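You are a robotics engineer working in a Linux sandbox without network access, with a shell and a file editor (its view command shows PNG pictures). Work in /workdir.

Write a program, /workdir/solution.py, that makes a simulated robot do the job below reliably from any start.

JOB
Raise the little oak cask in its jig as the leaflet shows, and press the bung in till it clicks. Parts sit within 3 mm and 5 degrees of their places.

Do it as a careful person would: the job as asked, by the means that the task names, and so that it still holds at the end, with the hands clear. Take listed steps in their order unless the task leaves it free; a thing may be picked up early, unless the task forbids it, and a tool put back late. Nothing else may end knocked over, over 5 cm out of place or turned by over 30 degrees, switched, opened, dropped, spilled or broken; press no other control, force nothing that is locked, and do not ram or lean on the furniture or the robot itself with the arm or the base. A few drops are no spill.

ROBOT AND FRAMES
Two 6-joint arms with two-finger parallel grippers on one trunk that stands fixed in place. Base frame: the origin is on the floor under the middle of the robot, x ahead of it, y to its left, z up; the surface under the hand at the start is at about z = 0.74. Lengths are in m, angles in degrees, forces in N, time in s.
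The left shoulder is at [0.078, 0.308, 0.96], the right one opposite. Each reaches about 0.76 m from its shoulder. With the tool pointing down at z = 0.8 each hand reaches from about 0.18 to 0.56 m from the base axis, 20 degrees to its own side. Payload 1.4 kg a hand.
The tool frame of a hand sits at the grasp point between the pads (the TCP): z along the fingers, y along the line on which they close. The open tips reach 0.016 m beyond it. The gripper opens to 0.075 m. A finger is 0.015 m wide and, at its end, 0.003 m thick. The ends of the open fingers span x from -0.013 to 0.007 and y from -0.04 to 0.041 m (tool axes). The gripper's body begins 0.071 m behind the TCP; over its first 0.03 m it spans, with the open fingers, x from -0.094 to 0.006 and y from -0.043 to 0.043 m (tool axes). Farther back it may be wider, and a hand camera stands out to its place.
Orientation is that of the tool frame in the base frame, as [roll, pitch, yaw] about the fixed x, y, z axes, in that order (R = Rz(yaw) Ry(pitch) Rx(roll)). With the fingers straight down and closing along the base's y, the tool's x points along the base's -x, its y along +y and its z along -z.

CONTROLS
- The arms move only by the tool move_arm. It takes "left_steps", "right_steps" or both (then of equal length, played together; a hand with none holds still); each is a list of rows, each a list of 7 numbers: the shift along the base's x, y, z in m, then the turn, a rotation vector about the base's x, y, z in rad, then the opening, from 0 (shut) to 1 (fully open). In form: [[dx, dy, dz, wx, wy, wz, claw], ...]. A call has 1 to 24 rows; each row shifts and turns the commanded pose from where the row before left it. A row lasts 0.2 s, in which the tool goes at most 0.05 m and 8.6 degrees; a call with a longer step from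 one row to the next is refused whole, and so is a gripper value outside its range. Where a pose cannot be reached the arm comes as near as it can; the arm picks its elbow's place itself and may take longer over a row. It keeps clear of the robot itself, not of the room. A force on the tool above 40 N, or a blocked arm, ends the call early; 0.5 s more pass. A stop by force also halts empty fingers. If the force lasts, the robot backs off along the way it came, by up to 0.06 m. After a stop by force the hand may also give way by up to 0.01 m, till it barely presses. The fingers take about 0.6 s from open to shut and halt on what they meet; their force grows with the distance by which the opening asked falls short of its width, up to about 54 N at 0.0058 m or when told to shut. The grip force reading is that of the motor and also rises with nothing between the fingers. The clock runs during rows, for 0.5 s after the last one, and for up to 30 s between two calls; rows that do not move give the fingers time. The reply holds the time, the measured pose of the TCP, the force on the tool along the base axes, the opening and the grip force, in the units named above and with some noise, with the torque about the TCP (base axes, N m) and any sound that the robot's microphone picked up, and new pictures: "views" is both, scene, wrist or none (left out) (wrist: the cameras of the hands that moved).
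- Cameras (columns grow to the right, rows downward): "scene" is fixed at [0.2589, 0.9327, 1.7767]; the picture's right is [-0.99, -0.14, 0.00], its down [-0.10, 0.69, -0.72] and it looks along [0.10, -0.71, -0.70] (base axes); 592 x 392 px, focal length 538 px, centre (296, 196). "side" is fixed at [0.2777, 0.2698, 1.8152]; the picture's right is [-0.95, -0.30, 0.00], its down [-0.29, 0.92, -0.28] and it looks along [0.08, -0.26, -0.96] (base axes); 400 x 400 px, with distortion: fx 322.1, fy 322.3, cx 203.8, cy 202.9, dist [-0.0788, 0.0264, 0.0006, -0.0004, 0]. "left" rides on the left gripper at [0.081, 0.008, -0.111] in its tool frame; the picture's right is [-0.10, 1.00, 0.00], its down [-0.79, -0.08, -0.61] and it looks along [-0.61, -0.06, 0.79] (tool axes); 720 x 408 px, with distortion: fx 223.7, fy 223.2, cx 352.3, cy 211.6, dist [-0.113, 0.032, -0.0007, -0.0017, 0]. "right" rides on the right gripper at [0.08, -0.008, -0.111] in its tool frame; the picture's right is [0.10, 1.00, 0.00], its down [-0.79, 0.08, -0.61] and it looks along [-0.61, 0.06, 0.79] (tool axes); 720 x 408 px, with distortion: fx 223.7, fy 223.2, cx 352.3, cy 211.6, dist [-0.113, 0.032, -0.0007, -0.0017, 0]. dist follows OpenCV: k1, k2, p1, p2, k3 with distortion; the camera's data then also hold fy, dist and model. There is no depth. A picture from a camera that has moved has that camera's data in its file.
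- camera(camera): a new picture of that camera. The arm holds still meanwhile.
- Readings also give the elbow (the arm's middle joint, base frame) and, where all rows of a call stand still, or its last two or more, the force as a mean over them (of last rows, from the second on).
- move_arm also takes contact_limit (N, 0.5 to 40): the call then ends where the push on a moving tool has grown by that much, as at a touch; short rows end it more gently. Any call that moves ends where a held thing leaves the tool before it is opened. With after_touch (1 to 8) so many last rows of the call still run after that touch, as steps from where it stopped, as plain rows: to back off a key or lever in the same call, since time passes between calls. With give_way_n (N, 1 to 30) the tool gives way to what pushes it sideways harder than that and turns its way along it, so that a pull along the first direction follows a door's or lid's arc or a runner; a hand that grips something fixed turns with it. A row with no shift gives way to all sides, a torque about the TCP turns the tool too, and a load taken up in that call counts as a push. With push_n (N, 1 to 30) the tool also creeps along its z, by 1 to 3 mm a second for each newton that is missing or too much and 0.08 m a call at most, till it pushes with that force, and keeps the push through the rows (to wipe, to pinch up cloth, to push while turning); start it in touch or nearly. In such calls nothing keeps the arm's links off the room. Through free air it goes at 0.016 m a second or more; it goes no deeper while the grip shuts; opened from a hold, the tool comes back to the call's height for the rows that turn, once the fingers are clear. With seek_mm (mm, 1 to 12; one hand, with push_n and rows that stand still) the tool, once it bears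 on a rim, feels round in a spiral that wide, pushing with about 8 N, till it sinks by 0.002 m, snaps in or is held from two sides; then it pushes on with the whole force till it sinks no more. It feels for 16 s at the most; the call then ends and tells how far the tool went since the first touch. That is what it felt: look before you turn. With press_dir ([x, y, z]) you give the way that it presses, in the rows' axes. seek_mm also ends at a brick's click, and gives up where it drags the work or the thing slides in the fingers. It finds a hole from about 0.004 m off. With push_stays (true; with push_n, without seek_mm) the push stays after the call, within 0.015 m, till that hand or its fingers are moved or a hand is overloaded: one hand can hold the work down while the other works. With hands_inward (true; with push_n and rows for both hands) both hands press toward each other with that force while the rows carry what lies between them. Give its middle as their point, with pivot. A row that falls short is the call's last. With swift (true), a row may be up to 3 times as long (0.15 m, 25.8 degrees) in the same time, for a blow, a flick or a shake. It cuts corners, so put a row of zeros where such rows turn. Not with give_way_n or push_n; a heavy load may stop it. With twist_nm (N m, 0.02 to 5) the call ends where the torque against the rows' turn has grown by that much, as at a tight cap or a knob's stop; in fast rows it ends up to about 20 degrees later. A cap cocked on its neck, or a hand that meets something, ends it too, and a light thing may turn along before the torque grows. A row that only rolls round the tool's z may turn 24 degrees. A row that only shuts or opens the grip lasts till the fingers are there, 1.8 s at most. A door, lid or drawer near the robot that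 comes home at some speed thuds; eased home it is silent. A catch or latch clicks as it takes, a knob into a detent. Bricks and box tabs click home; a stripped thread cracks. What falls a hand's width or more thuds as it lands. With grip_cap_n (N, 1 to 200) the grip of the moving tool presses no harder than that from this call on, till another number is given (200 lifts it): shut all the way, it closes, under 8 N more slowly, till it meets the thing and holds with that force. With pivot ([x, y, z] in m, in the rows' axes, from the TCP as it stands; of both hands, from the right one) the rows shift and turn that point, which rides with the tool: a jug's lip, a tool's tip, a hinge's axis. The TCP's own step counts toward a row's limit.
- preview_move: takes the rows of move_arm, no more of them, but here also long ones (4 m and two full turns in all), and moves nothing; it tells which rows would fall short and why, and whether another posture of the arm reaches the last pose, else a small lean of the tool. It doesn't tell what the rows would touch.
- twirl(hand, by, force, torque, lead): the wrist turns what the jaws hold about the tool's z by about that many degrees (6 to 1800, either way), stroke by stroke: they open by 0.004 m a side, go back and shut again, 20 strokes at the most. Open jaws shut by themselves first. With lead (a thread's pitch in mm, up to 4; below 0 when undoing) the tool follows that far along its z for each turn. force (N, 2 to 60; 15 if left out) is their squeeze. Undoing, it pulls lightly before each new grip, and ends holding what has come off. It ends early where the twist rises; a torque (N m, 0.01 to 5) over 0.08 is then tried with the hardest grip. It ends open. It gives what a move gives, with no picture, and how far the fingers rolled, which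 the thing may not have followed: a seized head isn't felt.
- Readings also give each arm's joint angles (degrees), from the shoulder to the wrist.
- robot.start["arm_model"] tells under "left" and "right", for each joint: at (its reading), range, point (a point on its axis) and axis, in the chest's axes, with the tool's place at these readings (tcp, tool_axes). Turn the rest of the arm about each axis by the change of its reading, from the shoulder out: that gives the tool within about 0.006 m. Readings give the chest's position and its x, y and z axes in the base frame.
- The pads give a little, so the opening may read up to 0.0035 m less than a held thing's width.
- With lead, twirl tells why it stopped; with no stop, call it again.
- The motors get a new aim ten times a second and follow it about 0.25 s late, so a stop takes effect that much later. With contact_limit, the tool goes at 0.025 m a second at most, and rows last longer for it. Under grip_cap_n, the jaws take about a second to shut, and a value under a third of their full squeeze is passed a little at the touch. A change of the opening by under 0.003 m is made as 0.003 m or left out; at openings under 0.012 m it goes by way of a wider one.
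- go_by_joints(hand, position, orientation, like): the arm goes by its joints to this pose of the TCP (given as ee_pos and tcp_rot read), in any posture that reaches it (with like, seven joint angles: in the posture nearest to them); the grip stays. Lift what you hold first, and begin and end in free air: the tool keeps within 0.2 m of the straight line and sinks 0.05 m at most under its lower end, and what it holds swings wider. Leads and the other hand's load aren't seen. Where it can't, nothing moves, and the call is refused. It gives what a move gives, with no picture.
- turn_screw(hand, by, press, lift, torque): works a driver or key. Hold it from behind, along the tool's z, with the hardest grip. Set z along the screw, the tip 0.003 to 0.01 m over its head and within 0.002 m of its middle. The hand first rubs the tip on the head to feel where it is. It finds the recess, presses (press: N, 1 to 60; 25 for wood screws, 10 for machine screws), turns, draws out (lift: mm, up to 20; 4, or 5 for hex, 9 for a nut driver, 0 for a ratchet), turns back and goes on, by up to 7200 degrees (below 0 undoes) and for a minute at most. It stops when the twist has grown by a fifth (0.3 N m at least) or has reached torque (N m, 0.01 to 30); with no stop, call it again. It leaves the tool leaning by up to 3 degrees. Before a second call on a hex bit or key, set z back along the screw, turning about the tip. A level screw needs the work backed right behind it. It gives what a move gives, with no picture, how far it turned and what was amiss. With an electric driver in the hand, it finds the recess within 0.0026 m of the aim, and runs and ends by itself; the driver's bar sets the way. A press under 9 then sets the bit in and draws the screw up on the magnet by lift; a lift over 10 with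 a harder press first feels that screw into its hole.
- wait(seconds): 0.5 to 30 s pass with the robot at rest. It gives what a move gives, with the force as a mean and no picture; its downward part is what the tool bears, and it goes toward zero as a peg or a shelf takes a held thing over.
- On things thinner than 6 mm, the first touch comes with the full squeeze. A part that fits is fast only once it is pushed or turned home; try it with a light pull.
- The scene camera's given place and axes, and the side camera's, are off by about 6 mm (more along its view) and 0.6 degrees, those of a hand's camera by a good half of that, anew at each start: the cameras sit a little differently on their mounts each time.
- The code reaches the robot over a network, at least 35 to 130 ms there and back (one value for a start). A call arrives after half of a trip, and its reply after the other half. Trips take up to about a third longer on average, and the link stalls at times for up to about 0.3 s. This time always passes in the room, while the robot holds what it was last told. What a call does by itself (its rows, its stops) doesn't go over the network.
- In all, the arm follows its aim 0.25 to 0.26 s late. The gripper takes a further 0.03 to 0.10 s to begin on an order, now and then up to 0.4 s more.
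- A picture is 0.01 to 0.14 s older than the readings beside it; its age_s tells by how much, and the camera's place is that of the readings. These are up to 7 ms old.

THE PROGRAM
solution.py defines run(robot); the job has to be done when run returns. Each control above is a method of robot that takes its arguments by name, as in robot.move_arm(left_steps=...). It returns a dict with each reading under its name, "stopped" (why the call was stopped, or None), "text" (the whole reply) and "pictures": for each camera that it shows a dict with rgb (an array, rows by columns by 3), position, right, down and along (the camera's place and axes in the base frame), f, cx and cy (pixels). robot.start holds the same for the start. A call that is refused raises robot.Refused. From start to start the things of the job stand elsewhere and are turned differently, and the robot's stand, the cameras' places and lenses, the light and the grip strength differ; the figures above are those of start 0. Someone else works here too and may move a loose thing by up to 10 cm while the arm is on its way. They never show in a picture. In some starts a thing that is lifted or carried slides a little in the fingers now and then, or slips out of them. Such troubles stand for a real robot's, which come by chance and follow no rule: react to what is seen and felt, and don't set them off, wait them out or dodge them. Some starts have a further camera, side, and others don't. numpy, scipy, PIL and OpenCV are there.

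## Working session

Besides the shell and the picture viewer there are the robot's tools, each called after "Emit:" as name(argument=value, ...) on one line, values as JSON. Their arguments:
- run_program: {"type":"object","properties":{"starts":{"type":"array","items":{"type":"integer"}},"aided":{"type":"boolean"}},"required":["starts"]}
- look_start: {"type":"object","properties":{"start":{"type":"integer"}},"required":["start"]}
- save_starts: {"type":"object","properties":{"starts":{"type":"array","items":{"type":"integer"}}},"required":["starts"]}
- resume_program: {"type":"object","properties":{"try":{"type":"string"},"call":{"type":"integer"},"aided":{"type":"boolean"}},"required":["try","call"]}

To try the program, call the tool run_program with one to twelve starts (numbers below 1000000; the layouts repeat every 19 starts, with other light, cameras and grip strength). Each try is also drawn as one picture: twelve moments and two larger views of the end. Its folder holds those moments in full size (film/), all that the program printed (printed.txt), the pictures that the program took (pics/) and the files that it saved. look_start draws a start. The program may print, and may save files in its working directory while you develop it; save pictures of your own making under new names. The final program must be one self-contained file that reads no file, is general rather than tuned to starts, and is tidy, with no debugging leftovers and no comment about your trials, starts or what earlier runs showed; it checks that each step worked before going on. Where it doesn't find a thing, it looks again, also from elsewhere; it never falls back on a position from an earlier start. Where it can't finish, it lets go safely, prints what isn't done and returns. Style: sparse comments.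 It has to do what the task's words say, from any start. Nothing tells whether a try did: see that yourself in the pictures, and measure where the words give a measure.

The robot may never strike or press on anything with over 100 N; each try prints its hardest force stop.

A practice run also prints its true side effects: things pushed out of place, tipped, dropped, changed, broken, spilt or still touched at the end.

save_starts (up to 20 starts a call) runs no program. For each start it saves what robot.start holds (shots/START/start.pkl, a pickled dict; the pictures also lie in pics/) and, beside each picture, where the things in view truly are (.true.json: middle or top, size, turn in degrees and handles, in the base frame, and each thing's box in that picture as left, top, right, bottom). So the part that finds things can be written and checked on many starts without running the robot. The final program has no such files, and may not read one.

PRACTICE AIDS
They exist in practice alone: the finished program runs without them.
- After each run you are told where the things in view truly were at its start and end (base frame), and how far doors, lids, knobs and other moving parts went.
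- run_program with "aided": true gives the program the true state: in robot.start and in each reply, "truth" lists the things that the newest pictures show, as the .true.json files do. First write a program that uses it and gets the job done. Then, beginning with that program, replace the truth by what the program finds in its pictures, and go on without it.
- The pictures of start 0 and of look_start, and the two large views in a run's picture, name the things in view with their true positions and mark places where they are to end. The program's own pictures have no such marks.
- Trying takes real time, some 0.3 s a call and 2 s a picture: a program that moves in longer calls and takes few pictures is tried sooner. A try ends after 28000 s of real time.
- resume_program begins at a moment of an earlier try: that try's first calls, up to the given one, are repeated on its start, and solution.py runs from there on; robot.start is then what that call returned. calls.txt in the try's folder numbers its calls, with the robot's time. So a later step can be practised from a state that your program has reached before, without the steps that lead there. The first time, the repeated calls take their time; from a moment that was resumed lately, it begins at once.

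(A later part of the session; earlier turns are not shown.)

```bash
cd /workdir && cat src/l_job.py src/z_run.py
```

```text
AROUND = spins(*range(0, 360, 10))
TIPPED = [np.eye(4)] + [spin @ pose((0.006, 0, 0), turn('y', 16)) @ inv(spin) for spin in AROUND[::6]]
# How a part may be caught on the staves' tops: its middle's distance from their axis and its height, and its tilt.
OVERHANGS = {'hoop': [(8, 126, 26), (12, 124, 37), (19, 122, 47), (28, 117, 58), (36, 110, 66), (44, 101, 76)],
             'head': [(12, 143, -12), (22, 145, -15), (32, 147, 0), (42, 147, 0)]}
ORDER = [20, 60, 340, 300, 260, 100, 220, 140, 180]
# Height of each part's seat above the jig's floor, in mm.
SEATS = {'foot hoop': 0, 'bottom': -4, 'waist hoop': 36, 'chest hoop': 90, 'top hoop': 124, 'head': 132}
# Radius and height of the rim on which a part may be pressed, and how far above its seat it may hang.
RIMS = {'foot hoop': (53, 16, 12), 'bottom': (0, 34, 6), 'waist hoop': (58, 14, 10), 'chest hoop': (58, 14, 50),
        'top hoop': (53.5, 16, 16), 'head': (16, 29, 8), 'bung': (0, 28, 6)}
STAIRS = {'foot hoop': [(48, [2, 2, 5], 1), (17, [1, 1, 3], 2)], 'bottom': [(14, [1.5, 1.5, 3], 1)],
          'waist hoop': [(15, [1, 1, 3], 2)]}
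FLAT_PLAY, STAVE_PLAY = spread([0.9, 0.9, 0.1], [0.1, 0.1, 1.5]), spread([1, 1, 0.1], [1, 1, 2])
BUNG_PLAY, BUNG_PADS, BUNG_LEAN = spread(1, [6, 6, 1]), np.array([0, 0, 0.022]), 2


def pinch(radius, height, depth, leeway=2, reserve=0):
    options = box((90, -90), range(10, 51, 5))
    return Hold([grasp((radius * MM, 0, height * MM), side, lean, depth * MM) for side, lean in options],
                0.1 * ((options[:, 1] - 25) / 20) ** 2, 20, 1.2, 54, leeway, reserve)


def across(top, depth, opening, width, force, leans, sides=(90, -90), best=25, spare=20):
    options = box(sides, leans)
    return Hold([grasp(np.array(top) * MM, side, lean, depth * MM) for side, lean in options],
                0.1 * ((options[:, 1] - best) / spare) ** 2, opening, width, force)


def lying(alongs, height, depth, opening, width):
    options = box(alongs, range(-30, 41, 10))
    return Hold([grasp(np.array([0, along, height]) * MM, 90, lean, depth * MM) for along, lean in options],
                0.1 * (options[:, 1] / 30) ** 2, opening, width, 25, 1)


STAVE = across((-0.6, 0, 140), 13, 28, 8.7, 35, range(20, 55, 3))
PARTS = {
    'foot hoop': ('small hoop', pinch(53, 16, 11)),
    'bottom': ('bottom', across((0, 0, 34), 11, 75, 63, 30, range(10, 51, 5), (0, 180))),
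    'waist hoop': ('large hoop', pinch(58, 14, 9.5)),
    'chest hoop': ('large hoop', pinch(58, 14, 6, 1, 3)),
    'top hoop': ('small hoop', pinch(53, 16, 6, 1, 3)),
    'head': ('head', across((0, 0, 29), 11, 60, 39.3, 30, range(15, 46, 5))),
    'bung': ('bung', across((0, 0, 28), 12, 44, 26.4, 15, range(28, 35, 2), [90], 28, 1.5)),
}
EASY_HOLDS = {'bung': across((0, 0, 28), 10, 36, 26.4, 15, range(5, 51, 5)),
              'bung on its side': lying([0], 19, 12, 40, 26.4),
              'stave on its back': lying((-35, 30, 40), 12, 10.5, 52, 38),
              'stave on its face': lying((-35, -10, 10, 30, 40), 16, 12, 52, 38.5)}


def label(name):
    return f'stave at {name} degrees' if name in ORDER else name


def about(point_mm, R):
    return pose(np.array(point_mm) * MM, R) @ pose(-np.array(point_mm) * MM)


def alike(kind):
    """The motions after which a thing of that kind looks the same."""
    if kind in FALLEN:
        whole, lie = FALLEN[kind]
        return spins(0) + [lie @ about((0, 0, 70), turn('x', 180)) @ inv(lie)] * (whole == 'stave')
    return {'bottom': spins(0, 180), 'stave': spins(0)}.get(kind, AROUND)


def perched(thing):
    return thing.T[2, 3] > TABLE_Z + 0.004


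def ways_out(thing):
    """Ways to lift a thing. A stave jams if its top is pulled aside before it has risen; the pads may be askew."""
    if thing.kind != 'stave':
        up = footing(thing)[2, :3] if thing.T[2, 2] > 0.85 else np.array([0, 0, 1])
        over_posts = perched(thing) * (TABLE_Z + 0.072 - thing.T[2, 3])
        return Ways([[pose(up * h) @ T for h in (0, 0.018, max(0.045, over_posts))] for T in alike(thing.kind)])
    back, tilts = -np.sign(thing.T[0, 0]), {(-1.5, -1, 0): 0, (-1.2, 1, 6): 0.2}
    options = list(product(tilts, (0, 3, 6, 9)))
    return Ways([[pose((0, 0, h * MM), turn('y', back * tilt)) @ about((0, 0, pivot), turn('y', back * askew))
                  for h, pivot, tilt in zip((0, 22, 55), (134, 180, 134), row)] for row, askew in options],
                [tilts[row] + (askew / 7) ** 2 for row, askew in options])


def in_ring(out, along, up, roll=0, tilt=0):
    """A stave's pose against its slot, in mm and degrees."""
    swing = pose((-RING, 0, 0), turn('z', np.degrees(along * MM / RING)))
    return swing @ pose((RING + out * MM, 0, up * MM), turn('xy', (-roll, tilt)))


def neighbours(azimuth):
    """Whether the slots on either side are filled before this one."""
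    return [(azimuth + step) % 360 in ORDER[:ORDER.index(azimuth)] for step in (-40, 40)]


def slot_ways(azimuth):
    """Ways into a slot of the ring, keeping away from the neighbours that stand by then."""
    right, left = neighbours(azimuth)
    if right and left:
        low = [in_ring(out, 0, up, 0, tilt) for out, up, tilt in ((0, 5, 0.3), (1, 24, 1.3), (3, 58, 4))]
        return Ways([low + [in_ring(out, 0, 84, 0, tilt) for out in (13, 22)] for tilt in (6, 10)], [0, 0.03])
    away = right - left
    sides = sorted({0, away}) if away else [-1, 0, 1]
    rolls = sorted({(s * a + 0.4 * away, s * b) for s in sides for a, b in ((0, 0), (0, 7), (2, 10), (4, 14), (6, 16))})
    poses, drawback = [], []
    for (roll, high_roll), (tilt, high_tilt) in product(rolls, [(0, 0), (0, 6), (-1.5, -4)] + [(-3, -9)] * (not away)):
        roll -= away * 0.36 * tilt
        poses.append([in_ring(0, 0, 5, roll, tilt), in_ring(-1, 3 * away, 24, roll + 0.15 * (high_roll - roll), tilt),
                      in_ring(-2, 9 * away, 62, high_roll, high_tilt)])
        drawback.append((roll / 6) ** 2 + (tilt / 4) ** 2 + (abs(high_roll) + abs(high_tilt)) / 150)
    return Ways(poses, drawback)


class Cooper(Handler):
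    def __init__(self, robot):
        super().__init__(robot)
        self.fitted, self.pushed = {}, []

    @property
    def ring(self):
        return {azimuth: self.fitted[azimuth] for azimuth in ORDER if azimuth in self.fitted}

    @property
    def jig(self):
        return self.all('jig')[0]

    def spare(self, kind):
        return [thing for thing in self.all(kind) if not thing.carrier]

    def seat(self, name):
        """Where a part belongs; a stave's name is its bearing in the ring."""
        if name in ORDER:
            return self.jig.T @ pose(polar(RING, name), turn('z', name))
        if name == 'bung':
            return self.fitted['head'].T @ pose((0, 0, 0.015))
        return self.jig.T @ pose((0, 0, SEATS[name] * MM))

    def fetch(self, things, hold, seat, ways_in, bias=lambda thing: 0):
        """Chooses a thing, a hand and a grip that suit both the taking and the placing, and takes the thing up."""
        plans = []
        for hand in self.left, self.right:
            if hand.held:
                self.park(hand.mate)
                self.check(hand)
                return hand
        for hand in self.left, self.right:
            placing = self.effort(hand, seat, ways_in, hold.grips, hold.opening, self.obstacles())[0] + hold.drawback
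            grips = hold.grips[np.isfinite(placing)]
            for thing in things if len(grips) else []:
                ways = ways_out(thing)
                taking, best = self.effort(hand, footing(thing), ways, grips, hold.opening, self.obstacles(thing))
                cost = taking + placing[np.isfinite(placing)] + bias(thing)
                plans.append((cost.min(), hand, thing, ways.poses[best[cost.argmin()]], grips[cost.argmin()]))
        cost, hand, thing, way, grip = min(plans, key=lambda plan: plan[0], default=[np.inf] * 5)
        if cost == np.inf:
            raise Awkward('no way to take a part to its place')
        note('plan', cost, hand.name, thing.kind, thing.T[:2, 3] * 1000, 'lean', np.degrees(np.arccos(-grip[2, 2])), offset(np.eye(4), way[0])[3:])
        self.park(hand.mate)
        self.take(hand, thing, way, grip, hold)
        return hand

    def bring(self, hand, seat, ways):
        """Carries the held thing to the mouth of the best way into its seat, and returns that way."""
        thing, hold, way = hand.held, hand.hold, None
        for _ in range(3):
            cost, best = self.effort(hand, seat(), ways, inv(thing.local)[None], hold.opening, self.obstacles())
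            if way is not None and cost > 0.7 * self.effort(
                    hand, seat(), Ways([way]), inv(thing.local)[None], hold.opening, self.obstacles())[0] - 0.3:
                break
            way = ways.poses[best[0]]
            note('way', cost, *[offset(np.eye(4), T)[3:] for T in way], hand.solve(seat() @ way @ inv(thing.local))[:, 2])
            self.travel(hand, seat() @ way[-1] @ inv(thing.local))
            self.check(hand)
        return way

    def set_down(self, hand, ways, drop=2):
        """Sets the held thing down by the best of some ways, which are given in the room's frame."""
        thing = hand.held
        if self.effort(hand, np.eye(4), ways, inv(thing.local)[None], hand.hold.opening, self.obstacles())[0] == np.inf:
            raise Awkward('no way to set a part down')
        way = self.bring(hand, lambda: np.eye(4), ways)
        self.lower(hand, lambda T: T, [(T, tolerance, 2) for T, tolerance in zip(way[::-1], (2, 1.2, 1.5))])
        self.release(hand, spread(2, 2))
        hand.rise(0.045)
        thing.put(raised(way[0], -drop * MM), spread([2, 2, 1], [1, 1, 3]))

    def shift(self, thing, hold):
        """Moves a thing to a free place on the table, where it is easier to take."""
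        spots = box([0.38, 0.41], np.arange(-0.42, 0.33, 0.04), [TABLE_Z])
        room = clearance([Solid(thing.mesh.dots)], pose(spots), self.obstacles(thing), 0.03, 0)
        spots = spots[room > room.max() - 0.005]
        spots = spots[np.argsort(norm(spots - thing.T[:3, 3], axis=1))[:6]]
        ways = level_ways([a @ b @ c for a, b, c in product(pose(spots), spins(0, 180), alike(thing.kind))], 2, 20, 45)
        hand = self.fetch([thing], hold, np.eye(4), ways)
        self.set_down(hand, ways)
        self.watch(hand, thing)
        raise Setback('a part had to be moved to where it is easier to take')

    def free_slots(self):
        slots = [t.T @ spin @ slot for t in self.things for slot in SLOTS.get(t.kind, []) for spin in spins(0, 180)]
        return [slot for slot in slots if all(norm((t.T - slot)[:2, 3]) > 0.045 for t in self.all('stave'))]

    def stand_up(self, thing):
        """Stands a fallen stave in a rack, or a fallen bung in its hole."""
        (kind, lie), hold = FALLEN[thing.kind], EASY_HOLDS[thing.kind]
        if kind == 'stave':
            drop, stairs, seats = 18, [(1, 0, 18), (1.7, 0, 31), (2.5, 0, 55)], self.free_slots()
        else:
            drop, stairs = 3, [(0, 0, 9), (0, 0, 18), (0, 0, 32)]
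            seats = self.seat('bung') @ AROUND
        ways = Ways([seat @ pose(np.array(stairs) * MM) @ inv(lie) for seat in seats])
        try:
            hand = self.fetch([thing], hold, np.eye(4), ways)
            self.set_down(hand, ways, drop)
        except Awkward:
            self.shift(thing, hold)
        thing.kind, thing.mesh = kind, MESH[kind]
        thing.put(thing.T @ lie, spread([1.5, 2, 1], [2, 2, 3]))
        self.view(hand, apply(thing.T, thing.mesh.dots.mean(0)), 0.22, 50)
        self.watch(hand, thing)
        note('stood up', thing.seen, thing.T[:3, 3] * 1000)

    def carry(self, name, lowest, highest, lean=np.eye(4)):
        """Takes a round part and holds it above its seat. Returns the hand and the turn that the part is to have."""
        kind, hold = PARTS[name]
        ways = level_ways(alike(kind) @ lean, lowest, (lowest + highest) / 2, highest)
        if not (self.spare(kind) or self.left.held or self.right.held):
            self.survey([kind])
        things = [thing for thing in self.spare(kind) if perched(thing)] or self.spare(kind)
        try:
            hand = self.fetch(things, hold, self.seat(name), ways,
                              lambda thing: name in ('foot hoop', 'waist hoop') and thing.T[1, 3] < 0)
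        except Awkward:
            self.shift(things[0], EASY_HOLDS.get(kind, hold))
        return hand, pose(R=self.bring(hand, lambda: self.seat(name), ways)[0, :3, :3])

    def let_go(self, hand, name, seat, play, rise, things=()):
        """Lets the held part fall into its seat and looks at it there."""
        thing = self.fitted[name] = hand.held
        self.release(hand, play)
        thing.seat(seat, play, self.jig)
        hand.rise(rise)
        self.watch(hand, thing, *things)
        note('let go', thing.kind, thing.seen, thing.shown, offset(seat, thing.T))

    def lay(self, name):
        """Lays a hoop or the bottom in the jig."""
        stairs = STAIRS[name] + [(3, [0.6, 0.6, 2.5], 2)]
        hand, yaw = self.carry(name, 2, stairs[0][0] + 20)
        self.lower(hand, lambda up: self.seat(name) @ raised(yaw, up * MM), stairs)
        self.let_go(hand, name, self.seat(name) @ yaw, FLAT_PLAY, 0.035 + stairs[0][0] * MM / 2)
        if name == 'waist hoop':
            # It may have tipped off one of its narrow ledges.
            self.fitted[name].shake(spread(0.5, 1.5))
            self.watch(hand, self.fitted[name])

    def sits(self, name):
        thing, seat = self.fitted[name], self.seat(name)
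        miss, level = offset(seat, thing.T), slant(seat, thing.T) < (1.1 if name == 'waist hoop' else 2)
        return thing.seen > 0.45 and norm(miss[:2]) < 3 and abs(miss[2]) < 1.6 and level

    def skew(self):
        """By how many degrees the bottom's rib is turned against the jig."""
        return wrap(2 * bearing(inv(self.jig.T) @ self.fitted['bottom'].T)) / 2

    def prospects(self, azimuth):
        """For each spare stave, how hard the later slots are to fill with the others."""
        staves, later = self.spare('stave'), ORDER[ORDER.index(azimuth) + 1:]
        cost, points = np.full((len(later), len(staves)), 3.0), crust([self.jig])
        for hand in self.left, self.right:
            taking = [self.effort(hand, footing(t), ways_out(t), STAVE.grips, 0.02, points)[0] for t in staves]
            for row, slot in zip(cost, later):
                placing = self.effort(hand, self.seat(slot), slot_ways(slot), STAVE.grips, 0.02, points)[0]
                row[:] = np.minimum(row, (placing + taking).min(1))
        others = (np.delete(cost, k, 1) for k in range(len(staves)))
        return {t: rest[linear_sum_assignment(rest)].sum() for t, rest in zip(staves, others)}

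    def stand(self, azimuth):
        """Takes a stave from a rack and stands it in the groove between the foot hoop and the bottom."""
        def seat():
            return self.seat(azimuth)

        def groove():
            hoop, bottom = (offset(seat(), t.T)[0] + RING / MM for t in floor)
< truncated lines 285-376 >
...irst, and lets it fall onto its ledge."""
        def goal(stair):
            out, up, tilt = stair
            return self.crown()[0] @ yaw @ pose((out * MM, 0, up * MM)) @ about((55, 0, 0), turn('y', -tilt))

        staves = list(self.ring.values())
        hand, yaw = self.carry(name, 137 - SEATS[name], 165 - SEATS[name])
        for _ in range(2):
            self.watch(hand, *staves)
        self.leans('before')
        if name == 'chest hoop':
            self.lower(hand, goal, [((0, 5, 0), [1, 1, 2.5], 2), ((0, -5, 0), [1, 1, 1.5], 2)], staves)
            self.leans('around')
            for _ in range(5):
                if self.crown(124, 53.4)[1] < 55.8:
                    break
                points = self.girth(140, 51).reshape(-1, 2, 3).mean(1)
                worst = points[norm(points, axis=1).argmax()]
                aside = self.jig.T @ pose(-worst / norm(worst) * 0.0055 + (0, 0, STAVE_HEIGHT - 0.005)) @ yaw
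                self.lower(hand, lambda _: aside, [(0, [1, 1, 1.5], 1)], staves)
                self.leans('pushed')
            self.lower(hand, goal, [((0.8, -6, 0), [0.8, 0.8, 1.5], 2)], staves)
        else:
            self.lower(hand, goal, [((-1.5, 9, 3), [0.8, 0.7, 2], 2), ((-1.5, 2.5, 3), [0.8, 0.6, 1.3], 2),
                                    ((1.5, 2, 3), [0.8, 0.6, 1.3], 2), ((0.8, -4, 1.5), [0.8, 0.8, 1.5], 2),
                                    ((0.3, -7, 0.5), [1, 1, 1.5], 1)], staves)
        self.leans('last')
        self.let_go(hand, name, self.seat(name) @ yaw, FLAT_PLAY, 0.03, staves)

    def ponder(self, hand, picture, thing, name):
        """Tries how else a part may lean in its seat, till that suits the picture."""
        if name in ORDER:
            sigma, leans = spread([1.5, 1.5, 2], [3, 3, 5]), [about((0, 0, 8), turn('y', -a)) for a in (0, 7, 14, 21)]
        else:
            room, spin = RIMS[name][2] / 2, pose(R=turn('z', bearing(thing.local)))
            sigma, leans = spread([2, 2, 0.7 * room], [5, 5, 0]), [raised(T, room * MM) @ spin for T in TIPPED]
        for T in leans:
            if thing.seen < 0.65:
                self.regain(hand, picture, thing, sigma, self.seat(name) @ T)

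    def examine(self, thing, name):
        """Looks at a part from farther off, and finds out how it lies if it is not in its seat."""
        seat = self.seat(name)
        hand = min(self.left, self.right, key=lambda h: norm((h.T - seat)[:3, 3]) + bool(h.held))
        if norm((hand.mate.T - seat)[:2, 3]) < 0.2:
            self.park(hand.mate)
        at = seat[:3, 3] + (0, 0, 0.09 if name in ORDER else 0.02)
        for distance, elevation in (0.17, 45), (0.3, 65), (0.2, 55):
            self.view(hand, at, distance, elevation)
            picture = self.watch(hand, thing, *([self.fitted['head']] if name == 'bung' else self.ring.values()))
            self.ponder(hand, picture, thing, name)
            if thing.seen > 0.65:
                break
        note('examined', name, thing.seen, thing.shown, offset(self.seat(name), thing.T)[:3], slant(seat, thing.T))

    def unseat(self, name):
        """Has a part taken up again and put in anew."""
        thing = self.fitted.pop(name)
        thing.put(thing.T, spread(0.5, 1), follows=thing.motion())
        raise Setback('it does not sit as it should')

    def bed(self, name):
        """Makes sure that a part sits. One that hangs a little is pressed at its highest point, stroking outwards."""
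        def spot():
            return thing.T[:3, 3] + thing.T[:3, 2] * height * MM + out * radius * MM

        thing, (radius, height, _) = self.fitted[name], RIMS[name]
        if thing.seen > 0.75 and self.sits(name):
            return
        for presses in range(4):
            self.examine(thing, name)
            if self.sits(name):
                thing.seat(thing.T, FLAT_PLAY, self.jig)
                return
            sunk = name == 'waist hoop' and offset(self.seat(name), thing.T)[2] < 0.5
            if thing.seen > 0.5 and (presses == 3 or name == 'bung' or sunk or slant(self.seat(name), thing.T) > 12):
                self.unseat(name)
            out = np.array([0, 0, 1]) - thing.T[:3, 2] * thing.T[2, 2]
            out /= norm(out)
            side = np.degrees(np.arctan2(out[1], out[0]))
            hand = self.touch(spot, side + np.array([-120, -90, -60, 60, 90, 120]), [thing])
            hand.through(raised(hand.T, -0.01), pose(polar(0.004 * ('hoop' in name), side)) @ raised(hand.T, -0.018))
            hand.rise(0.045)
        raise Failed(f'the {name} does not sit in its place')

    def close(self, name):
        """Lays the head in the cask's mouth."""
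        hand, yaw = self.carry(name, 2, 32)
        self.lower(hand, lambda up: self.crown()[0] @ raised(yaw, (up - 8) * MM),
                   [(13, [1, 1, 2.5], 2), (4, [1, 1, 2], 1)], [*self.ring.values(), self.fitted['top hoop']])
        self.let_go(hand, name, self.crown()[0] @ raised(yaw, -0.008), FLAT_PLAY, 0.03)

    def caught(self, thing):
        """Whether it is the bung and hangs in its hole; from there it would take the head along if it were lifted."""
        return thing.kind == 'bung' and norm((thing.T - self.seat('bung'))[:3, 3]) < 0.01

    def press(self, hand, posture, forces):
        """Presses the held bung down harder and harder till it clicks or the wrist gives way, and eases off again."""
        bung = hand.held
        with suppress(Halted):
            for force in forces:
                if not hand.clicked() and hand.motor[3] > posture[3] - 2.5:
                    hand.bear(posture, apply(bung.T, BUNG_PADS), force)
                    note('press', force, hand.reply[hand.name + '_ft_force'], hand.T[:3, 3] * 1000, hand.motor, hand.heard)
        with suppress(Halted):
            hand.bear(posture, apply(bung.T, BUNG_PADS), 0)

    def plug(self):
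        """Feels the bung into its hole till it catches. Returns the hand, and the posture to press from."""
        def above(up):
            return self.seat('bung') @ lean @ pose(np.array([aside, ahead, up]) * MM)

        hand, lean = self.carry('bung', 6, 32, pose(R=turn('x', BUNG_LEAN + 2)))
        head, hand.heard = self.fitted['head'], ''
        for aside, ahead in (0, 1.7), (0, 3.4), (0, 0), (1.8, 1.7), (-1.8, 1.7), (0, 5), (0, -1.7):
            self.lower(hand, above, [(22, [2, 2, 3], 1), (16, [1, 1, 2], 2)], [head])
            posture = hand.motor
            self.press(hand, posture, (2, 4, 6, 8))
            self.watch(hand, head)
            self.make_sure(hand)
            note('bung', offset(self.seat('bung') @ lean, hand.held.T), hand.held.seen, head.seen)
            if self.caught(hand.held):
                return hand, posture
            hand.through(above(22) @ inv(hand.held.local))
        raise Setback('the bung does not go in')

    def regrip(self, bung):
        """Takes the bung as it leans in its hole. If it leans too far, swings it up about its foot."""
        def seat(tilt=0):
            return self.seat('bung') @ ways.poses[best[k], 0] @ pose(R=turn('x', tilt))

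        def lean():
            return -np.degrees(np.arcsin(seat()[:3, 1] @ bung.T[:3, 2]))

        def top():
            return seat() @ pose((0, apply(inv(seat()) @ bung.T, BUNG_PADS)[1], 0)) @ hold.grips[k]

        hold, head = PARTS['bung'][1], self.fitted['head']
        ways = level_ways(AROUND @ pose(R=turn('x', BUNG_LEAN)), 6, 26)
        plans = [(hand, *self.effort(hand, self.seat('bung'), ways, hold.grips, hold.opening, self.obstacles(bung)))
                 for hand in (self.left, self.right)]
        hand, cost, best = min(plans, key=lambda plan: plan[1].min())
        k = (cost + hold.drawback).argmin()
        self.park(hand.mate)
        hand.opening, hand.heard = hold.opening, ''
        self.travel(hand, raised(top(), 0.02))
        self.watch(hand, bung, head)
        hand.through(top())
        self.settle(hand, top, within(seat(), [1, 1.5, 1.5], 2), [bung, head])
        note('regrip', hand.name, cost[k], offset(seat(), bung.T), bung.seen, offset(top(), hand.T), lean())
        self.shut(hand, bung, hold, hold.force)
        bung.put(seat(lean()), spread(1, 1), hand)
        self.check(hand)
        note('erect', offset(seat(), bung.T), bung.seen, head.seen, hand.width)
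        for _ in range(2):
            if not -1.5 < lean() < 3.5:
                self.convey(hand, seat(1))
                self.watch(hand, head)
                note('erect', offset(seat(), bung.T), bung.seen, head.seen, hand.width)
        return hand, hand.motor

    def centre(self, hand, head):
        """Draws the head back to the jig's axis by its bung, if the pressing has shifted it."""
        for _ in range(4):
            self.watch(hand, head)
            miss = (self.seat('head') - head.T)[:3, 3] * (1, 1, 0)
            note('centre', miss * 1000, head.seen, hand.held.seen, hand.width)
            if norm(miss) < 1.5 * MM or head.seen < 0.5:
                return
            hand.trim(pose(miss) @ hand.T, within(np.eye(4), [0.7, 0.7, 1.5], 2), tries=3)

    def stop(self, name):
        """Presses the bung home. It leans back a little meanwhile, which the wrist bears best."""
        head, caught = self.fitted['head'], [thing for thing in self.spare(name) if self.caught(thing)]
        hand, posture = self.regrip(caught[0]) if caught else self.plug()
        hand.fingers(0, grip_cap_n=46)
        self.press(hand, posture, range(6, 27, 2))
        if not hand.clicked():
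            raise Setback('the bung has not clicked')
        with suppress(Halted):
            self.centre(hand, head)
        seat = self.seat(name) @ pose(R=turn('z', bearing(inv(self.seat(name)) @ hand.held.T)))
        self.let_go(hand, name, seat, FLAT_PLAY, 0.03, [head])

    def overhangs(self, hand, thing, name):
        """Whether a part that has left the fingers near the cask has been caught on the staves' tops."""
        if name not in ('chest hoop', 'top hoop', 'head') or norm((thing.T - self.jig.T)[:2, 3]) > 0.13:
            return False
        x, y = (thing.home - self.jig.T)[:2, 3]
        sides = spins(*np.degrees(np.arctan2(y, x)) + np.arange(-60, 61, 20))
        guesses = [self.jig.T @ side @ pose((out * MM, 0, up * MM), turn('y', tilt)) @ pose((0, 0, -0.007))
                   for side, (out, up, tilt) in product(sides, OVERHANGS[name[-4:]])]
        thing.put(self.seat(name), FLAT_PLAY)
        for turn_by in 0, 30:
            self.view(hand, apply(self.jig.T, (0, 0, 0.12)), 0.25, 60, turn_by)
            self.choose(hand, self.look(hand), thing, spread(4, [6, 6, 0]), guesses)
            note('overhang', thing.seen, thing.shown, offset(self.seat(name), thing.T)[:3], slant(self.jig.T, thing.T))
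            if thing.seen > 0.7:
                return norm((thing.T - self.seat(name))[:2, 3]) > 0.008 or slant(self.jig.T, thing.T) > 12
        return False

    def landed(self, thing, name):
        """Whether a part that has left the fingers above its seat has fallen into it."""
        seat = self.seat(name)
        if thing.kind in FALLEN or norm((thing.T - seat)[:2, 3]) > 0.025:
            return False
        if name not in ORDER:
            seat = seat @ pose((0, 0, 0.006 * (name == 'bung')), turn('z', bearing(inv(seat) @ thing.T)))
        thing.seat(seat, STAVE_PLAY if name in ORDER else BUNG_PLAY if name == 'bung' else FLAT_PLAY, self.jig)
        self.examine(thing, name)
        if thing.seen > 0.5:
            self.fitted[name] = thing
        return thing.seen > 0.5

    def recover(self, name):
        """After a setback, lifts what a hand still holds, finds again what it has lost, and stands that up."""
        for hand in self.left, self.right:
            thing = hand.held
            if thing and self.holds(hand) and not self.caught(thing):
                hand.rise(0.03)
            elif thing:
                hand.fumbles += hand.hold.reserve > 0
                self.release(hand, spread(5, 5))
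                note('dropped', thing.kind, thing.T[:3, 3] * 1000, thing.home[:3, 3] * 1000)
                hand.rise(0.04)
                near = thing.T[:3, 3] - (0.05 * (thing.kind == 'stave'), 0, 0)
                if not self.landed(thing, name):
                    thing.put(thing.home, spread([3, 3, 0.2], [2, 3, 4]))
                    self.seek(hand, thing, near)
        if self.lost and self.missing([self.lost]):
            self.survey([self.lost])
        for thing in self.things:
            if thing.kind in FALLEN:
                self.stand_up(thing)
        for head, hoop in product(self.spare('head'), self.spare('large hoop')):
            if norm((head.T - hoop.T)[:3, 3]) < 0.012:
                self.shift(head, PARTS['head'][1])

    def attempt(self, step, name):
        """Does a step and makes sure of its outcome, trying again after setbacks."""
        for tries in range(14):
            try:
                if tries:
                    self.recover(name)
                if name not in self.fitted:
                    step(self, name)
                if name in ORDER:
                    self.plumb(name, 0.6)
                elif name in RIMS:
                    self.bed(name)
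                if name == 'bottom' and abs(self.skew()) > 2 + tries / 2:
                    self.unseat(name)
                return
            except (Halted, Setback) as trouble:
                note('setback', str(trouble))
                print(f'Setback with the {label(name)}: {trouble}.')
        raise Failed('too many setbacks')

    def withdraw(self):
        """Puts back whatever is still held, and takes the hands clear."""
        for hand in self.left, self.right:
            with suppress(Failed, Halted, Setback):
                if hand.held and self.grips(hand) and not self.caught(hand.held):
                    self.set_down(hand, level_ways(hand.held.home @ alike(hand.held.kind), 2, 25, 55))
            if hand.held:
                self.release(hand, spread(5, 5))
            with suppress(Halted):
                if hand.T[2, 3] < 0.96:
                    hand.rise(0.03)
            with suppress(Halted):
                self.park(hand)

    def take_stock(self, _):
        self.survey([kind for kind in KIT if kind != 'bung'], thorough=True)


STEPS = [(Cooper.take_stock, 'survey'), *[(Cooper.lay, name) for name in STAIRS],
         *[(Cooper.stand, azimuth) for azimuth in ORDER], (Cooper.review, 'check of the ring'),
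         (Cooper.hoop, 'chest hoop'), (Cooper.hoop, 'top hoop'), (Cooper.close, 'head'), (Cooper.stop, 'bung')]
def run(robot):
    job, left = Cooper(robot), list(STEPS)
    try:
        while left:
            job.attempt(*left[0])
            del left[0]
        print('The cask is raised, and the bung is home.')
    except Exception as trouble:
        print(f'Stopped: {trouble}. Not done: {", ".join(label(name) for _, name in left)}.')
    job.withdraw()
```

```bash
cd /workdir && sed -n 276,385p src/l_job.py
```

```text
        return {t: rest[linear_sum_assignment(rest)].sum() for t, rest in zip(staves, others)}

    def stand(self, azimuth):
        """Takes a stave from a rack and stands it in the groove between the foot hoop and the bottom."""
        def seat():
            return self.seat(azimuth)

        def groove():
            hoop, bottom = (offset(seat(), t.T)[0] + RING / MM for t in floor)
            along = 0.5 - wrap(azimuth) / 220
            if len(beside) == 2:
                shifts = [offset(self.seat(a), self.ring[a].T @ pose((0, 0, 0.05)))[1] for a in beside]
                along = np.clip(np.mean(shifts), -2, 2)
            return seat() @ in_ring(min((hoop + bottom) / 2 + 0.2, hoop + 0.5), along, 0)

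        floor = [self.fitted[name] for name in ('foot hoop', 'bottom')]
        beside = [a for a in self.ring if abs(wrap(a - azimuth)) == 40]
        near = floor + [self.fitted[name] for name in ['waist hoop'] + beside]
        ways, away = slot_ways(azimuth), -np.diff(np.array(neighbours(azimuth), int))[0]
        for neighbour in beside:
            self.plumb(neighbour)
        prospects = {} if self.left.held or self.right.held else self.prospects(azimuth)
        hand = self.fetch(self.spare('stave'), STAVE, seat(), ways, prospects.get)
        thing = hand.held
        way = self.bring(hand, seat, ways)
        shy = np.clip(2.5 * sum(np.sign(azimuth - a) for a in self.pushed if a in beside), -5, 5)
        for T in way[:1:-1] if len(beside) == 2 else []:
            self.lower(hand, lambda _: groove() @ in_ring(0, shy, 0) @ T, [(0, [2, 1.2, 4], 2)], near)
            self.mind(hand, beside)
        self.convey(hand, groove() @ way[1])
        sidestep = away * np.clip(0.8 + 0.5 * away * self.skew(), 0.4, 2.5)
        for stair in (21, [0.7, 1, 2.5], 3), (13, [1, 1.3, 2.5], 1), (6, [1.2, 1, 3], 1):
            self.lower(hand, lambda up: groove() @ in_ring(0, sidestep * (up > 10), up - 5) @ way[0], [stair], near)
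            self.mind(hand, beside)
        note('floor', offset(seat(), groove())[:2], *[offset(self.jig.T, t.T)[:3] for t in floor], sidestep)
        miss = offset(seat(), thing.T)
        if miss[2] > (8.5 if slant(self.jig.T, floor[1].T) > 3 else 11.5) or norm(miss[:2]) > 5:
            raise Setback('the stave does not go into the groove')
        self.let_go(hand, azimuth, groove(), STAVE_PLAY, 0.022, near)

    def slumps(self, azimuth):
        return self.ring[azimuth].seen > 0.5 and offset(self.seat(azimuth), self.ring[azimuth].T)[4] < -4

    def mind(self, hand, beside):
        """Makes sure that the neighbours of the held stave still stand."""
        for azimuth in beside:
            if len(beside) == 2 and self.ring[azimuth].seen < 0.5:
                self.ponder(hand, hand.photo(), self.ring[azimuth], azimuth)
            note('mind', azimuth, self.ring[azimuth].seen, offset(self.seat(azimuth), self.ring[azimuth].T))
            if self.slumps(azimuth):
                self.pushed.append(azimuth)
                raise Setback('a neighbour has been pushed in')

    def plumb(self, azimuth, least_seen=0):
        """Makes sure that a stave stands. One that leans in is drawn back, one that hangs high is pressed down."""
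        stave = self.ring[azimuth]
        if stave.seen >= least_seen and not self.slumps(azimuth) and abs(offset(self.seat(azimuth), stave.T)[2]) < 2.5:
            return
        for _ in range(4):
            self.examine(stave, azimuth)
            miss = offset(self.seat(azimuth), stave.T)
            if stave.seen < 0.45:
                break
            if self.slumps(azimuth):
                hand = self.touch(lambda: apply(stave.T, (-0.018, 0, 0.126)), range(-90, 91, 15), [stave])
                free = clearance(finger_solids(0), hand.T, apply(stave.T, stave.mesh.dots))[0]
                hand.through(pose(polar(free - 0.13 * np.radians(miss[4]) + 0.002, azimuth)) @ hand.T, step=0.004)
            elif miss[2] > 2.5:
                hand = self.touch(lambda: apply(stave.T, (0, 0, STAVE_HEIGHT)), range(-90, 91, 15), [stave])
                hand.through(raised(hand.T, -0.012 - miss[2] * MM))
            else:
                stave.seat(stave.T, STAVE_PLAY, self.jig)
                return
            hand.rise(0.04)
        raise Failed('a stave does not stand in its place')

    def review(self, _):
        """Looks into the closed ring to see that every stave stands."""
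        self.examine(self.ring[ORDER[-1]], ORDER[-1])
        note('review', np.array([100 * t.seen for t in self.ring.values()]))
        for azimuth in ORDER:
            self.plumb(azimuth, 0.6)

    def girth(self, height, radius):
        """Points on the outside of the staves at that height, in the jig's frame."""
        arc = np.array([polar(radius, a) + (0, 0, height) for a in (-13, 13)]) * MM - (RING, 0, 0)
        return np.vstack([apply(inv(self.jig.T) @ self.ring[a].T, arc) for a in sorted(self.ring)]) * (1, 1, 0)

    def crown(self, height=140, radius=51):
        """The smallest circle round the staves at that height: a level pose on their tops, and its radius."""
        middles = box(np.arange(-4, 4.1, 0.1), np.arange(-4, 4.1, 0.1), [0]) * MM
        radii = cdist(middles, self.girth(height, radius)) / MM
        best = np.exp((radii - radius) / 0.7).sum(1).argmin()
        return self.jig.T @ pose(middles[best] + (0, 0, STAVE_HEIGHT)), radii[best].max()

    def leans(self, tag):
        note('leans', tag, norm(self.girth(140, 51), axis=1).reshape(-1, 2).mean(1) / MM - 51, offset(self.jig.T, self.crown()[0])[:2],
             self.crown()[1], self.crown(124, 53.4)[1], np.array([self.ring[a].seen for a in sorted(self.ring)]))

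    def hoop(self, name):
        """Slips a hoop over the staves' tops, its far side first, and lets it fall onto its ledge."""
        def goal(stair):
            out, up, tilt = stair
            return self.crown()[0] @ yaw @ pose((out * MM, 0, up * MM)) @ about((55, 0, 0), turn('y', -tilt))

        staves = list(self.ring.values())
        hand, yaw = self.carry(name, 137 - SEATS[name], 165 - SEATS[name])
        for _ in range(2):
            self.watch(hand, *staves)
        self.leans('before')
```

```bash
cd /workdir && cat src/i_bench.py src/j_move.py
```

```text
KIT = {'jig': 1, 'rack': 2, 'head': 1, 'bottom': 1, 'small hoop': 2, 'large hoop': 2, 'bung': 1, 'stave': 9}
FLAT = ('head', 'bottom', 'small hoop', 'large hoop')
LOOSE = (*FLAT, 'bung', *FALLEN)
YAWS = {'jig': range(-40, 50, 20), 'rack': (-3, 0, 3), 'stave on its back': range(0, 180, 6),
        'stave on its face': range(0, 180, 6), 'bung on its side': range(0, 360, 15)}


def rib_turn(picture, camera, T):
    """The turn that lines the bottom up with the way its rib and grain run in the picture."""
    span = np.arange(-27, 28) * MM
    X = box(span, span, [0.026]).reshape(len(span), len(span), 3)
    gx, gy = np.gradient(sample(picture.tone, picture.lens.pixels(apply(inv(camera) @ T, X)))[..., 0])
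    return np.angle(((gx + 1j * gy) ** 2)[norm(X[..., :2], axis=2) < 0.027].sum(), deg=True) / 2


def aslant(T):
    return T[2, 2] < 0.999


def in_sight(picture, camera, thing):
    """Whether the thing lies in the picture and shows a fair part of its outline."""
    inside = picture.lens.inside(picture.lens.pixels(apply(inv(camera) @ thing.T, thing.mesh.dots)), 2)
    alone = Scene(picture.lens, camera, [(thing.mesh, thing.T)]).outline(0)
    return inside.mean() > 0.8 and thing.shown > max(0.4 * len(alone['X']), 10)


def gone(picture, camera, thing):
    """Whether a thing is not there though the camera looks well down on its place."""
    sight = (camera - thing.T)[:3, 3]
    return thing.seen < 0.3 and sight[2] > 0.7 * norm(sight) and in_sight(picture, camera, thing)


class Failed(Exception):
    """The job cannot go on."""


class Awkward(Failed):
    """No grip suits both the place where a part lies and the one where it is to go."""


class Setback(Exception):
    """A step has not worked out, but may be tried again."""


class Bench:
    """Both hands and all things on the table, as far as they are known."""

    def __init__(self, robot):
        self.est, self.things, self.lost = Filter(), [], None
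        self.left, self.right = Hand(robot, 'left', self.est), Hand(robot, 'right', self.est)
        self.left.mate, self.right.mate = self.right, self.left

    def all(self, kind):
        return [thing for thing in self.things if thing.kind == kind]

    def hiding(self, hand, things=()):
        return [Fingers(hand), Fingers(hand.mate)] + [t for t in self.things if t not in things]

    def look(self, hand, rough=False):
        """Takes a picture and brings everything in it up to date."""
        picture = hand.photo()
        self.update(hand, picture, self.things, rough)
        return picture

    def watch(self, hand, *things):
        """Looks, allowing that these things, and what the hand holds, may have moved."""
        things = [t for t in (hand.held,) + things if t]
        for thing in things:
            thing.stir()
        picture = self.look(hand)
        for thing in things:
            if thing.seen < 0.65 and thing.shown > 15:
                self.regain(hand, picture, thing, spread([3, 0.7, 3], [2, 4, 2]) if thing.held else spread(2, 3))
        return picture

    def regain(self, hand, picture, thing, sigma, guess=None):
        """Takes it that a thing is off its pose, or off a guess, by about sigma, if that suits the picture better."""
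        x, P, before = self.est.x.copy(), self.est.P.copy(), copy(thing)
        if guess is None:
            thing.shake(sigma)
        else:
            thing.put(guess, sigma, thing.carrier)
        self.update(hand, picture, [thing], rough=True)
        if thing.seen < max(before.seen + 0.1, 0.45) or thing.shown < 0.6 * before.shown:
            self.est.x, self.est.P = x, P
            vars(thing).update(vars(before))
        else:
            note('regained', thing.kind, before.seen, thing.seen, (self.est.x - x)[thing.at] / spread(1, 1))

    def choose(self, hand, picture, thing, sigma, guesses):
        """Takes the guess at a thing's pose that explains the most of the picture."""
        x, P, outcomes = self.est.x, self.est.P, []
        for guess in guesses:
            self.est.x, self.est.P = x.copy(), P.copy()
            thing.put(guess, sigma)
            self.update(hand, picture, [thing], rough=True)
            outcomes.append((thing.shown * (thing.seen - 0.4), self.est.x, self.est.P, copy(thing)))
        _, self.est.x, self.est.P, best = max(outcomes, key=lambda outcome: outcome[0])
        vars(thing).update(vars(best))

    def update(self, hand, picture, things, rough=False):
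        align(self.est, hand, picture, things, self.hiding(hand, things), rough)

    def vacant(self, kind, mesh, T):
        """Whether a thing could lie there, given the others on the table; a lost one may lie across another."""
        own = ConvexHull(apply(T, mesh.dots)[:, :2])
        for other in self.things:
            nested = kind == self.lost and ('hoop' in kind) != ('hoop' in other.kind)
            if not (other.held or (nested or kind in FALLEN) and other.kind in LOOSE):
                inside = (apply(other.T, other.mesh.dots)[:, :2] @ own.equations[:, :2].T + own.equations[:, 2]).max(1)
                if inside.min() < -0.012 and not aslant(T) or norm((other.T - T)[:2, 3]) < 0.04:
                    return False
        return True

    def lies(self, kind):
        """How a thing may lie, but for its place. A flat one that has got lost may lean on something."""
        poses = [pose(R=turn('z', yaw)) for yaw in YAWS.get(kind, [0])]
        for tilt, side in product((9, 19, 29), range(0, 360, 45)) if kind == self.lost and kind in FLAT else []:
            T = pose(R=turn('zyz', (-side, tilt, side)))
            poses.append(raised(T, -apply(T, MESH[kind].V)[:, 2].min()))
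        return poses

    def candidates(self, picture, camera, kind, y):
        """The three likeliest poses of a thing of that kind on a stretch of the table, each after its merit."""
        mesh, height = STOCKED if kind == 'rack' else MESH[kind], TABLE_Z + JIG_HEIGHT * (kind == 'jig')
        tiles = box(np.arange(-1.5, 1 if 'stave' in kind else 2), (-1, 0, 1), [0]) * 0.11 + (0.47, y, height)
        found = sorted((hunt(picture, camera, mesh, pose(tile) @ T, 0.055)
                        for tile, T in product(tiles, self.lies(kind))), key=lambda f: -f[0])
        for T in [T for merit, T in found if merit > 0.33 and self.vacant(kind, mesh, T)][:3]:
            yaws = range(-8, 9, 2) if kind in YAWS else [rib_turn(picture, camera, T) if kind == 'bottom' else 0]
            yield max((hunt(picture, camera, mesh, T @ pose(R=turn('z', yaw)), 0.004, 0.001, 200) for yaw in yaws),
                      key=lambda f: f[0])

    def find(self, hand, picture, forms, y):
        """Looks for a thing in any of these forms on the stretch of the table about y."""
        found = [(merit, kind, T) for kind in forms for merit, T in self.candidates(picture, hand.camera(), kind, y)]
        note('candidates', ['%.2f %s %d %d %d' % (m, k[-4:], *T[:2, 3] * 1000, bearing(T)) for m, k, T in found] if self.lost else '')
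        for _, kind, T in sorted(found, key=lambda f: -f[0]):
            options = [('long rack', PITCH / 2), ('long rack', -PITCH / 2), ('short rack', 0)]
            for name, shift in options if kind == 'rack' else [(kind, 0)]:
                saved = self.est.x.copy(), self.est.P.copy()
                new = self.suppose(name, T @ pose((0, shift, 0)))
                self.update(hand, picture, new + self.things)
                in_view = all(in_sight(picture, hand.camera(), t) for t in new)
                if in_view and min(t.seen for t in new) > (0.45 if kind == 'rack' else 0.6):
                    self.things += new
                    return True
                self.est.x, self.est.P = saved
                if not in_view:
                    break
        return False

    def suppose(self, kind, T):
        askew = 3 * (kind in FALLEN) + 5 * aslant(T)
        things = [Thing(self.est, kind, T, spread([40, 40, askew], [askew, askew, 5]))]
        for slot in SLOTS.get(kind, []):
            things.append(Thing(self.est, 'stave', T @ slot, np.zeros(6)))
            things[-1].put(T @ slot, spread([1, 1, 0.2], [0.3, 0.6, 2]), follows=things[0].motion())
        return things

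    def missing(self, kinds=KIT):
        return [kind for kind in kinds if sum(kind in t.kind for t in self.things) < KIT[kind]]

    def scan(self, hand, picture, y):
        """Adds the parts of the kit that a picture shows."""
        if self.things:
            self.update(hand, picture, self.things, rough=True)
            self.things = [t for t in self.things
                           if t.kind not in LOOSE or t.carrier or not gone(picture, hand.camera(), t)]
        for kind in self.missing():
            forms = [kind] * (kind != 'stave') + [form for form in FALLEN if FALLEN[form][0] == kind == self.lost]
            while kind in self.missing() and self.find(hand, picture, forms, y):
                pass
            if not self.things:
                return
ROOM = 0.018


def grasp(top, yaw, lean, depth):
    """Tool pose with the pads centred on the point top and reaching that far below it."""
    outline = finger_outline(0)
    corners = np.r_[outline[2::-1, 0], outline[:3, 1]] @ downward(0, lean).T
    edge = np.vstack([np.linspace(a, b, 30) for a, b in zip(corners, corners[1:])])
    level = edge[:, 2].min() + depth
    touching = edge[edge[:, 2] <= level, 0]
    return pose(top, turn('z', yaw)) @ pose((-(touching.min() + touching.max()) / 2, 0, -level), downward(0, lean))


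class Mover(Bench):
    """Plans and makes the moves through free air."""

    def obstacles(self, but=None):
        return crust([t for t in self.things if t is not but and not t.held])

    def strain(self, hand, tools, width, points, tight=0.005):
        """How awkward each tool pose is: near the end of the arm's reach or near things. Infinite if it cannot be."""
        shape, tools = tools.shape[:-2], tools.reshape(-1, 4, 4)
        q = hand.solve(tools)
        slack = np.nan_to_num([(hand.chain.margin(q) - 2) / 10, (q[:, 2] - 26) / 28, (78 - abs(q[:, 4] - 90)) / 25,
                               q[:, 0] * 0 + 1, q[:, 0] * 0 + 1], nan=-1)
        ok = slack.min(0) > 0
        if ok.any():
            slack[3, ok] = clearance(finger_solids(width), tools[ok], points, tight) / tight
            slack[4, ok] = (clearance(hand.body, tools[ok], points, 0.02) - 0.004) / 0.014
        cost = (np.maximum(1 - slack, 0) ** 2).sum(0) + 0.05 * ((q[:, 4] - 90) ** 2 + 0.3 * q[:, 5] ** 2) / 50 ** 2
        return np.where(slack.min(0) > 0, cost, np.inf).reshape(shape)

    def route(self, hand, goal):
        """Postures to pass through so that the hand and its load keep clear of everything."""
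        solids = hand.body + finger_solids(max(hand.width, hand.opening))
        if hand.held:
            solids.append(Solid(apply(hand.held.local, hand.held.mesh.dots)))
        points, other = self.obstacles(), hand.mate
        bones, ends, rng = skeleton(other.chain, other.q), np.array([hand.q, goal]), np.random.default_rng(0)

        def room(path):
            apart = cdist(skeleton(hand.chain, path).reshape(-1, 3), bones).reshape(len(path), -1).min(1)
            return np.minimum(clearance(solids, hand.tool(path), points, ROOM + 0.002, TABLE_Z + 0.022), apart - 0.11)

        def free(a, b, wanted):
            path = between(a, b, 1.5)
            need = (at_ends - 0.002 + 0.0007 * np.abs(path[:, None] - ends).max(2)).min(1)
            return (room(path) > np.minimum(need, wanted)).all()

        def exits(q, wanted):
            moves = rng.uniform(-1, 1, (300, 6)) * [0.09, 0.08, 0.08, 0.25, 0.25, 0.25] + [-0.06, 0, 0.07, 0, 0, 0]
            tools = nudge(hand.tool(q), moves * rng.uniform(0.15, 1.5, (300, 1)))
            near = hand.solve(tools)
            near = np.r_[[q], near[(hand.chain.margin(near) > 3) & (near[:, 2] > 26) & (tools[:, 0, 3] > 0.24)][:90]]
            return near[room(near) > wanted][:30]

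        at_ends = room(ends)
        for wanted in ROOM, 0.7 * ROOM, 0.45 * ROOM:
            if free(*ends, wanted):
                return ends
            nodes = np.vstack([ends] + [exits(q, wanted) for q in ends])
            length, tried = cdist(*[nodes * [2, 2, 1.5, 1, 1, 0.5]] * 2) + 8, np.eye(len(nodes), dtype=bool)
            for _ in range(400):
                way, before = [1], dijkstra(length, indices=0, return_predecessors=True)[1]
                while way[0] > 0:
                    way.insert(0, before[way[0]])
                if way[0] < 0:
                    break
                for a, b in zip(way, way[1:]):
                    if not (tried[a, b] or free(nodes[a], nodes[b], wanted)):
                        length[a, b] = length[b, a] = np.inf
                        break
                    tried[a, b] = True
                else:
                    return nodes[way]
        raise Halted('no clear way')

    def travel(self, hand, T, **options):
        goal = hand.solve(T)
        if hand.chain.margin(goal) < 1:
            raise Halted('a pose was out of reach')
        way, path = self.route(hand, goal), []
        for a, b in zip(way, way[1:]):
            if np.abs(b - a).max() > 0:
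                length = norm(np.diff(hand.tool(between(a, b, 3))[:, :3, 3], axis=0), axis=1).sum()
                path += list(a + (b - a) * eased(int(max(length / 0.028, np.abs(b - a).max() / 5.5)) + 3)[:, None])
        if path:
            hand.follow(path, **options)

    def park(self, hand):
        shoulder = hand.chain.point[0]
        T = pose(shoulder + (0.25, 0.4 * shoulder[1], 0.1), downward(60 * shoulder[1], 12))
        if norm(gap(hand.tool(), T)[:3]) > 0.05:
            self.travel(hand, T, rest=0)

    def view(self, hand, at, distance, elevation, turn_by=0):
        """Goes to where the hand's camera has a clear sight of a point, from about that direction."""
        heading = turn_by + 90 * (at[1] - hand.chain.point[0, 1])
        options = box(range(-90, 91, 10), range(35, 86, 5), (12, 20, 28), np.array([0.85, 1, 1.15]) * distance)
        eyes = [pose(at - d * downward(h, 90 - e)[:, 2], downward(h, 90 - e - up)) for h, e, up, d in options]
        tools = np.array(eyes) @ pose(-hand.mount[:3, 3])
        wanted = (((options - (heading, elevation, 20, distance)) / (60, 25, 25, 0.4 * distance)) ** 2).sum(1)
        cost = wanted + self.strain(hand, tools, OPEN, self.obstacles(), 0.025)
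        self.travel(hand, tools[cost.argmin()])

    def sight(self, hand, places):
        """Learns how the camera sits against the dark fingers, which several backdrops together show in full."""
        shots = [hand.robot.start['pictures'][hand.name]]
        for y in places:
            self.view(hand, np.array([0.45, y, TABLE_Z]), 0.42, 62)
            hand.photo()
            shots.append(hand.reply['pictures'][hand.name])
        align(self.est, hand, Picture(*shots), [Fingers(hand)], rough=True)

    def inspect(self, hand, x, y, distance, turn_by, elevation):
        self.view(hand, np.array([x, y, TABLE_Z]), distance, elevation, turn_by)
        self.scan(hand, hand.photo(), y)

    def survey(self, kinds, thorough=False):
        """Looks the table over till these kinds are all found, from other sides where the first looks do not do."""
        for hand in self.left, self.right:
            self.park(hand)
        for turn_by, elevation, x in (0, 62, 0.45), (20, 72, 0.5), (-20, 60, 0.4), (0, 80, 0.58):
            for hand, places in (self.right, (-0.06, -0.26, -0.44)), (self.left, (0.02, 0.18, 0.33)):
                if thorough:
                    self.sight(hand, places[::-1])
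                for y in places:
                    if thorough or self.missing(kinds):
                        self.inspect(hand, x, y, 0.42, turn_by, elevation)
                self.park(hand)
            thorough = False
        if self.missing(kinds):
            raise Failed('could not find: ' + ', '.join(self.missing(kinds)))

    def seek(self, hand, thing, near):
        """Finds a thing again that may no longer be where it was, looking first near that point."""
        if thing.kind == 'stave':
            self.view(hand, thing.T[:3, 3] + (0, 0, 0.06), 0.3, 50)
            self.watch(hand, thing)
            if thing.seen > 0.6:
                return
        self.things.remove(thing)
        self.lost = FALLEN.get(thing.kind, [thing.kind])[0]
        close = 0.2 if self.lost == 'bung' else 0.36
        for distance, turn_by, elevation in (close, 0, 68), (0.36, 25, 60), (0.36, -25, 75):
            if self.missing([self.lost]):
                self.inspect(hand, *near[:2], distance, turn_by, elevation)
        if self.missing([self.lost]):
            self.survey([self.lost])
```

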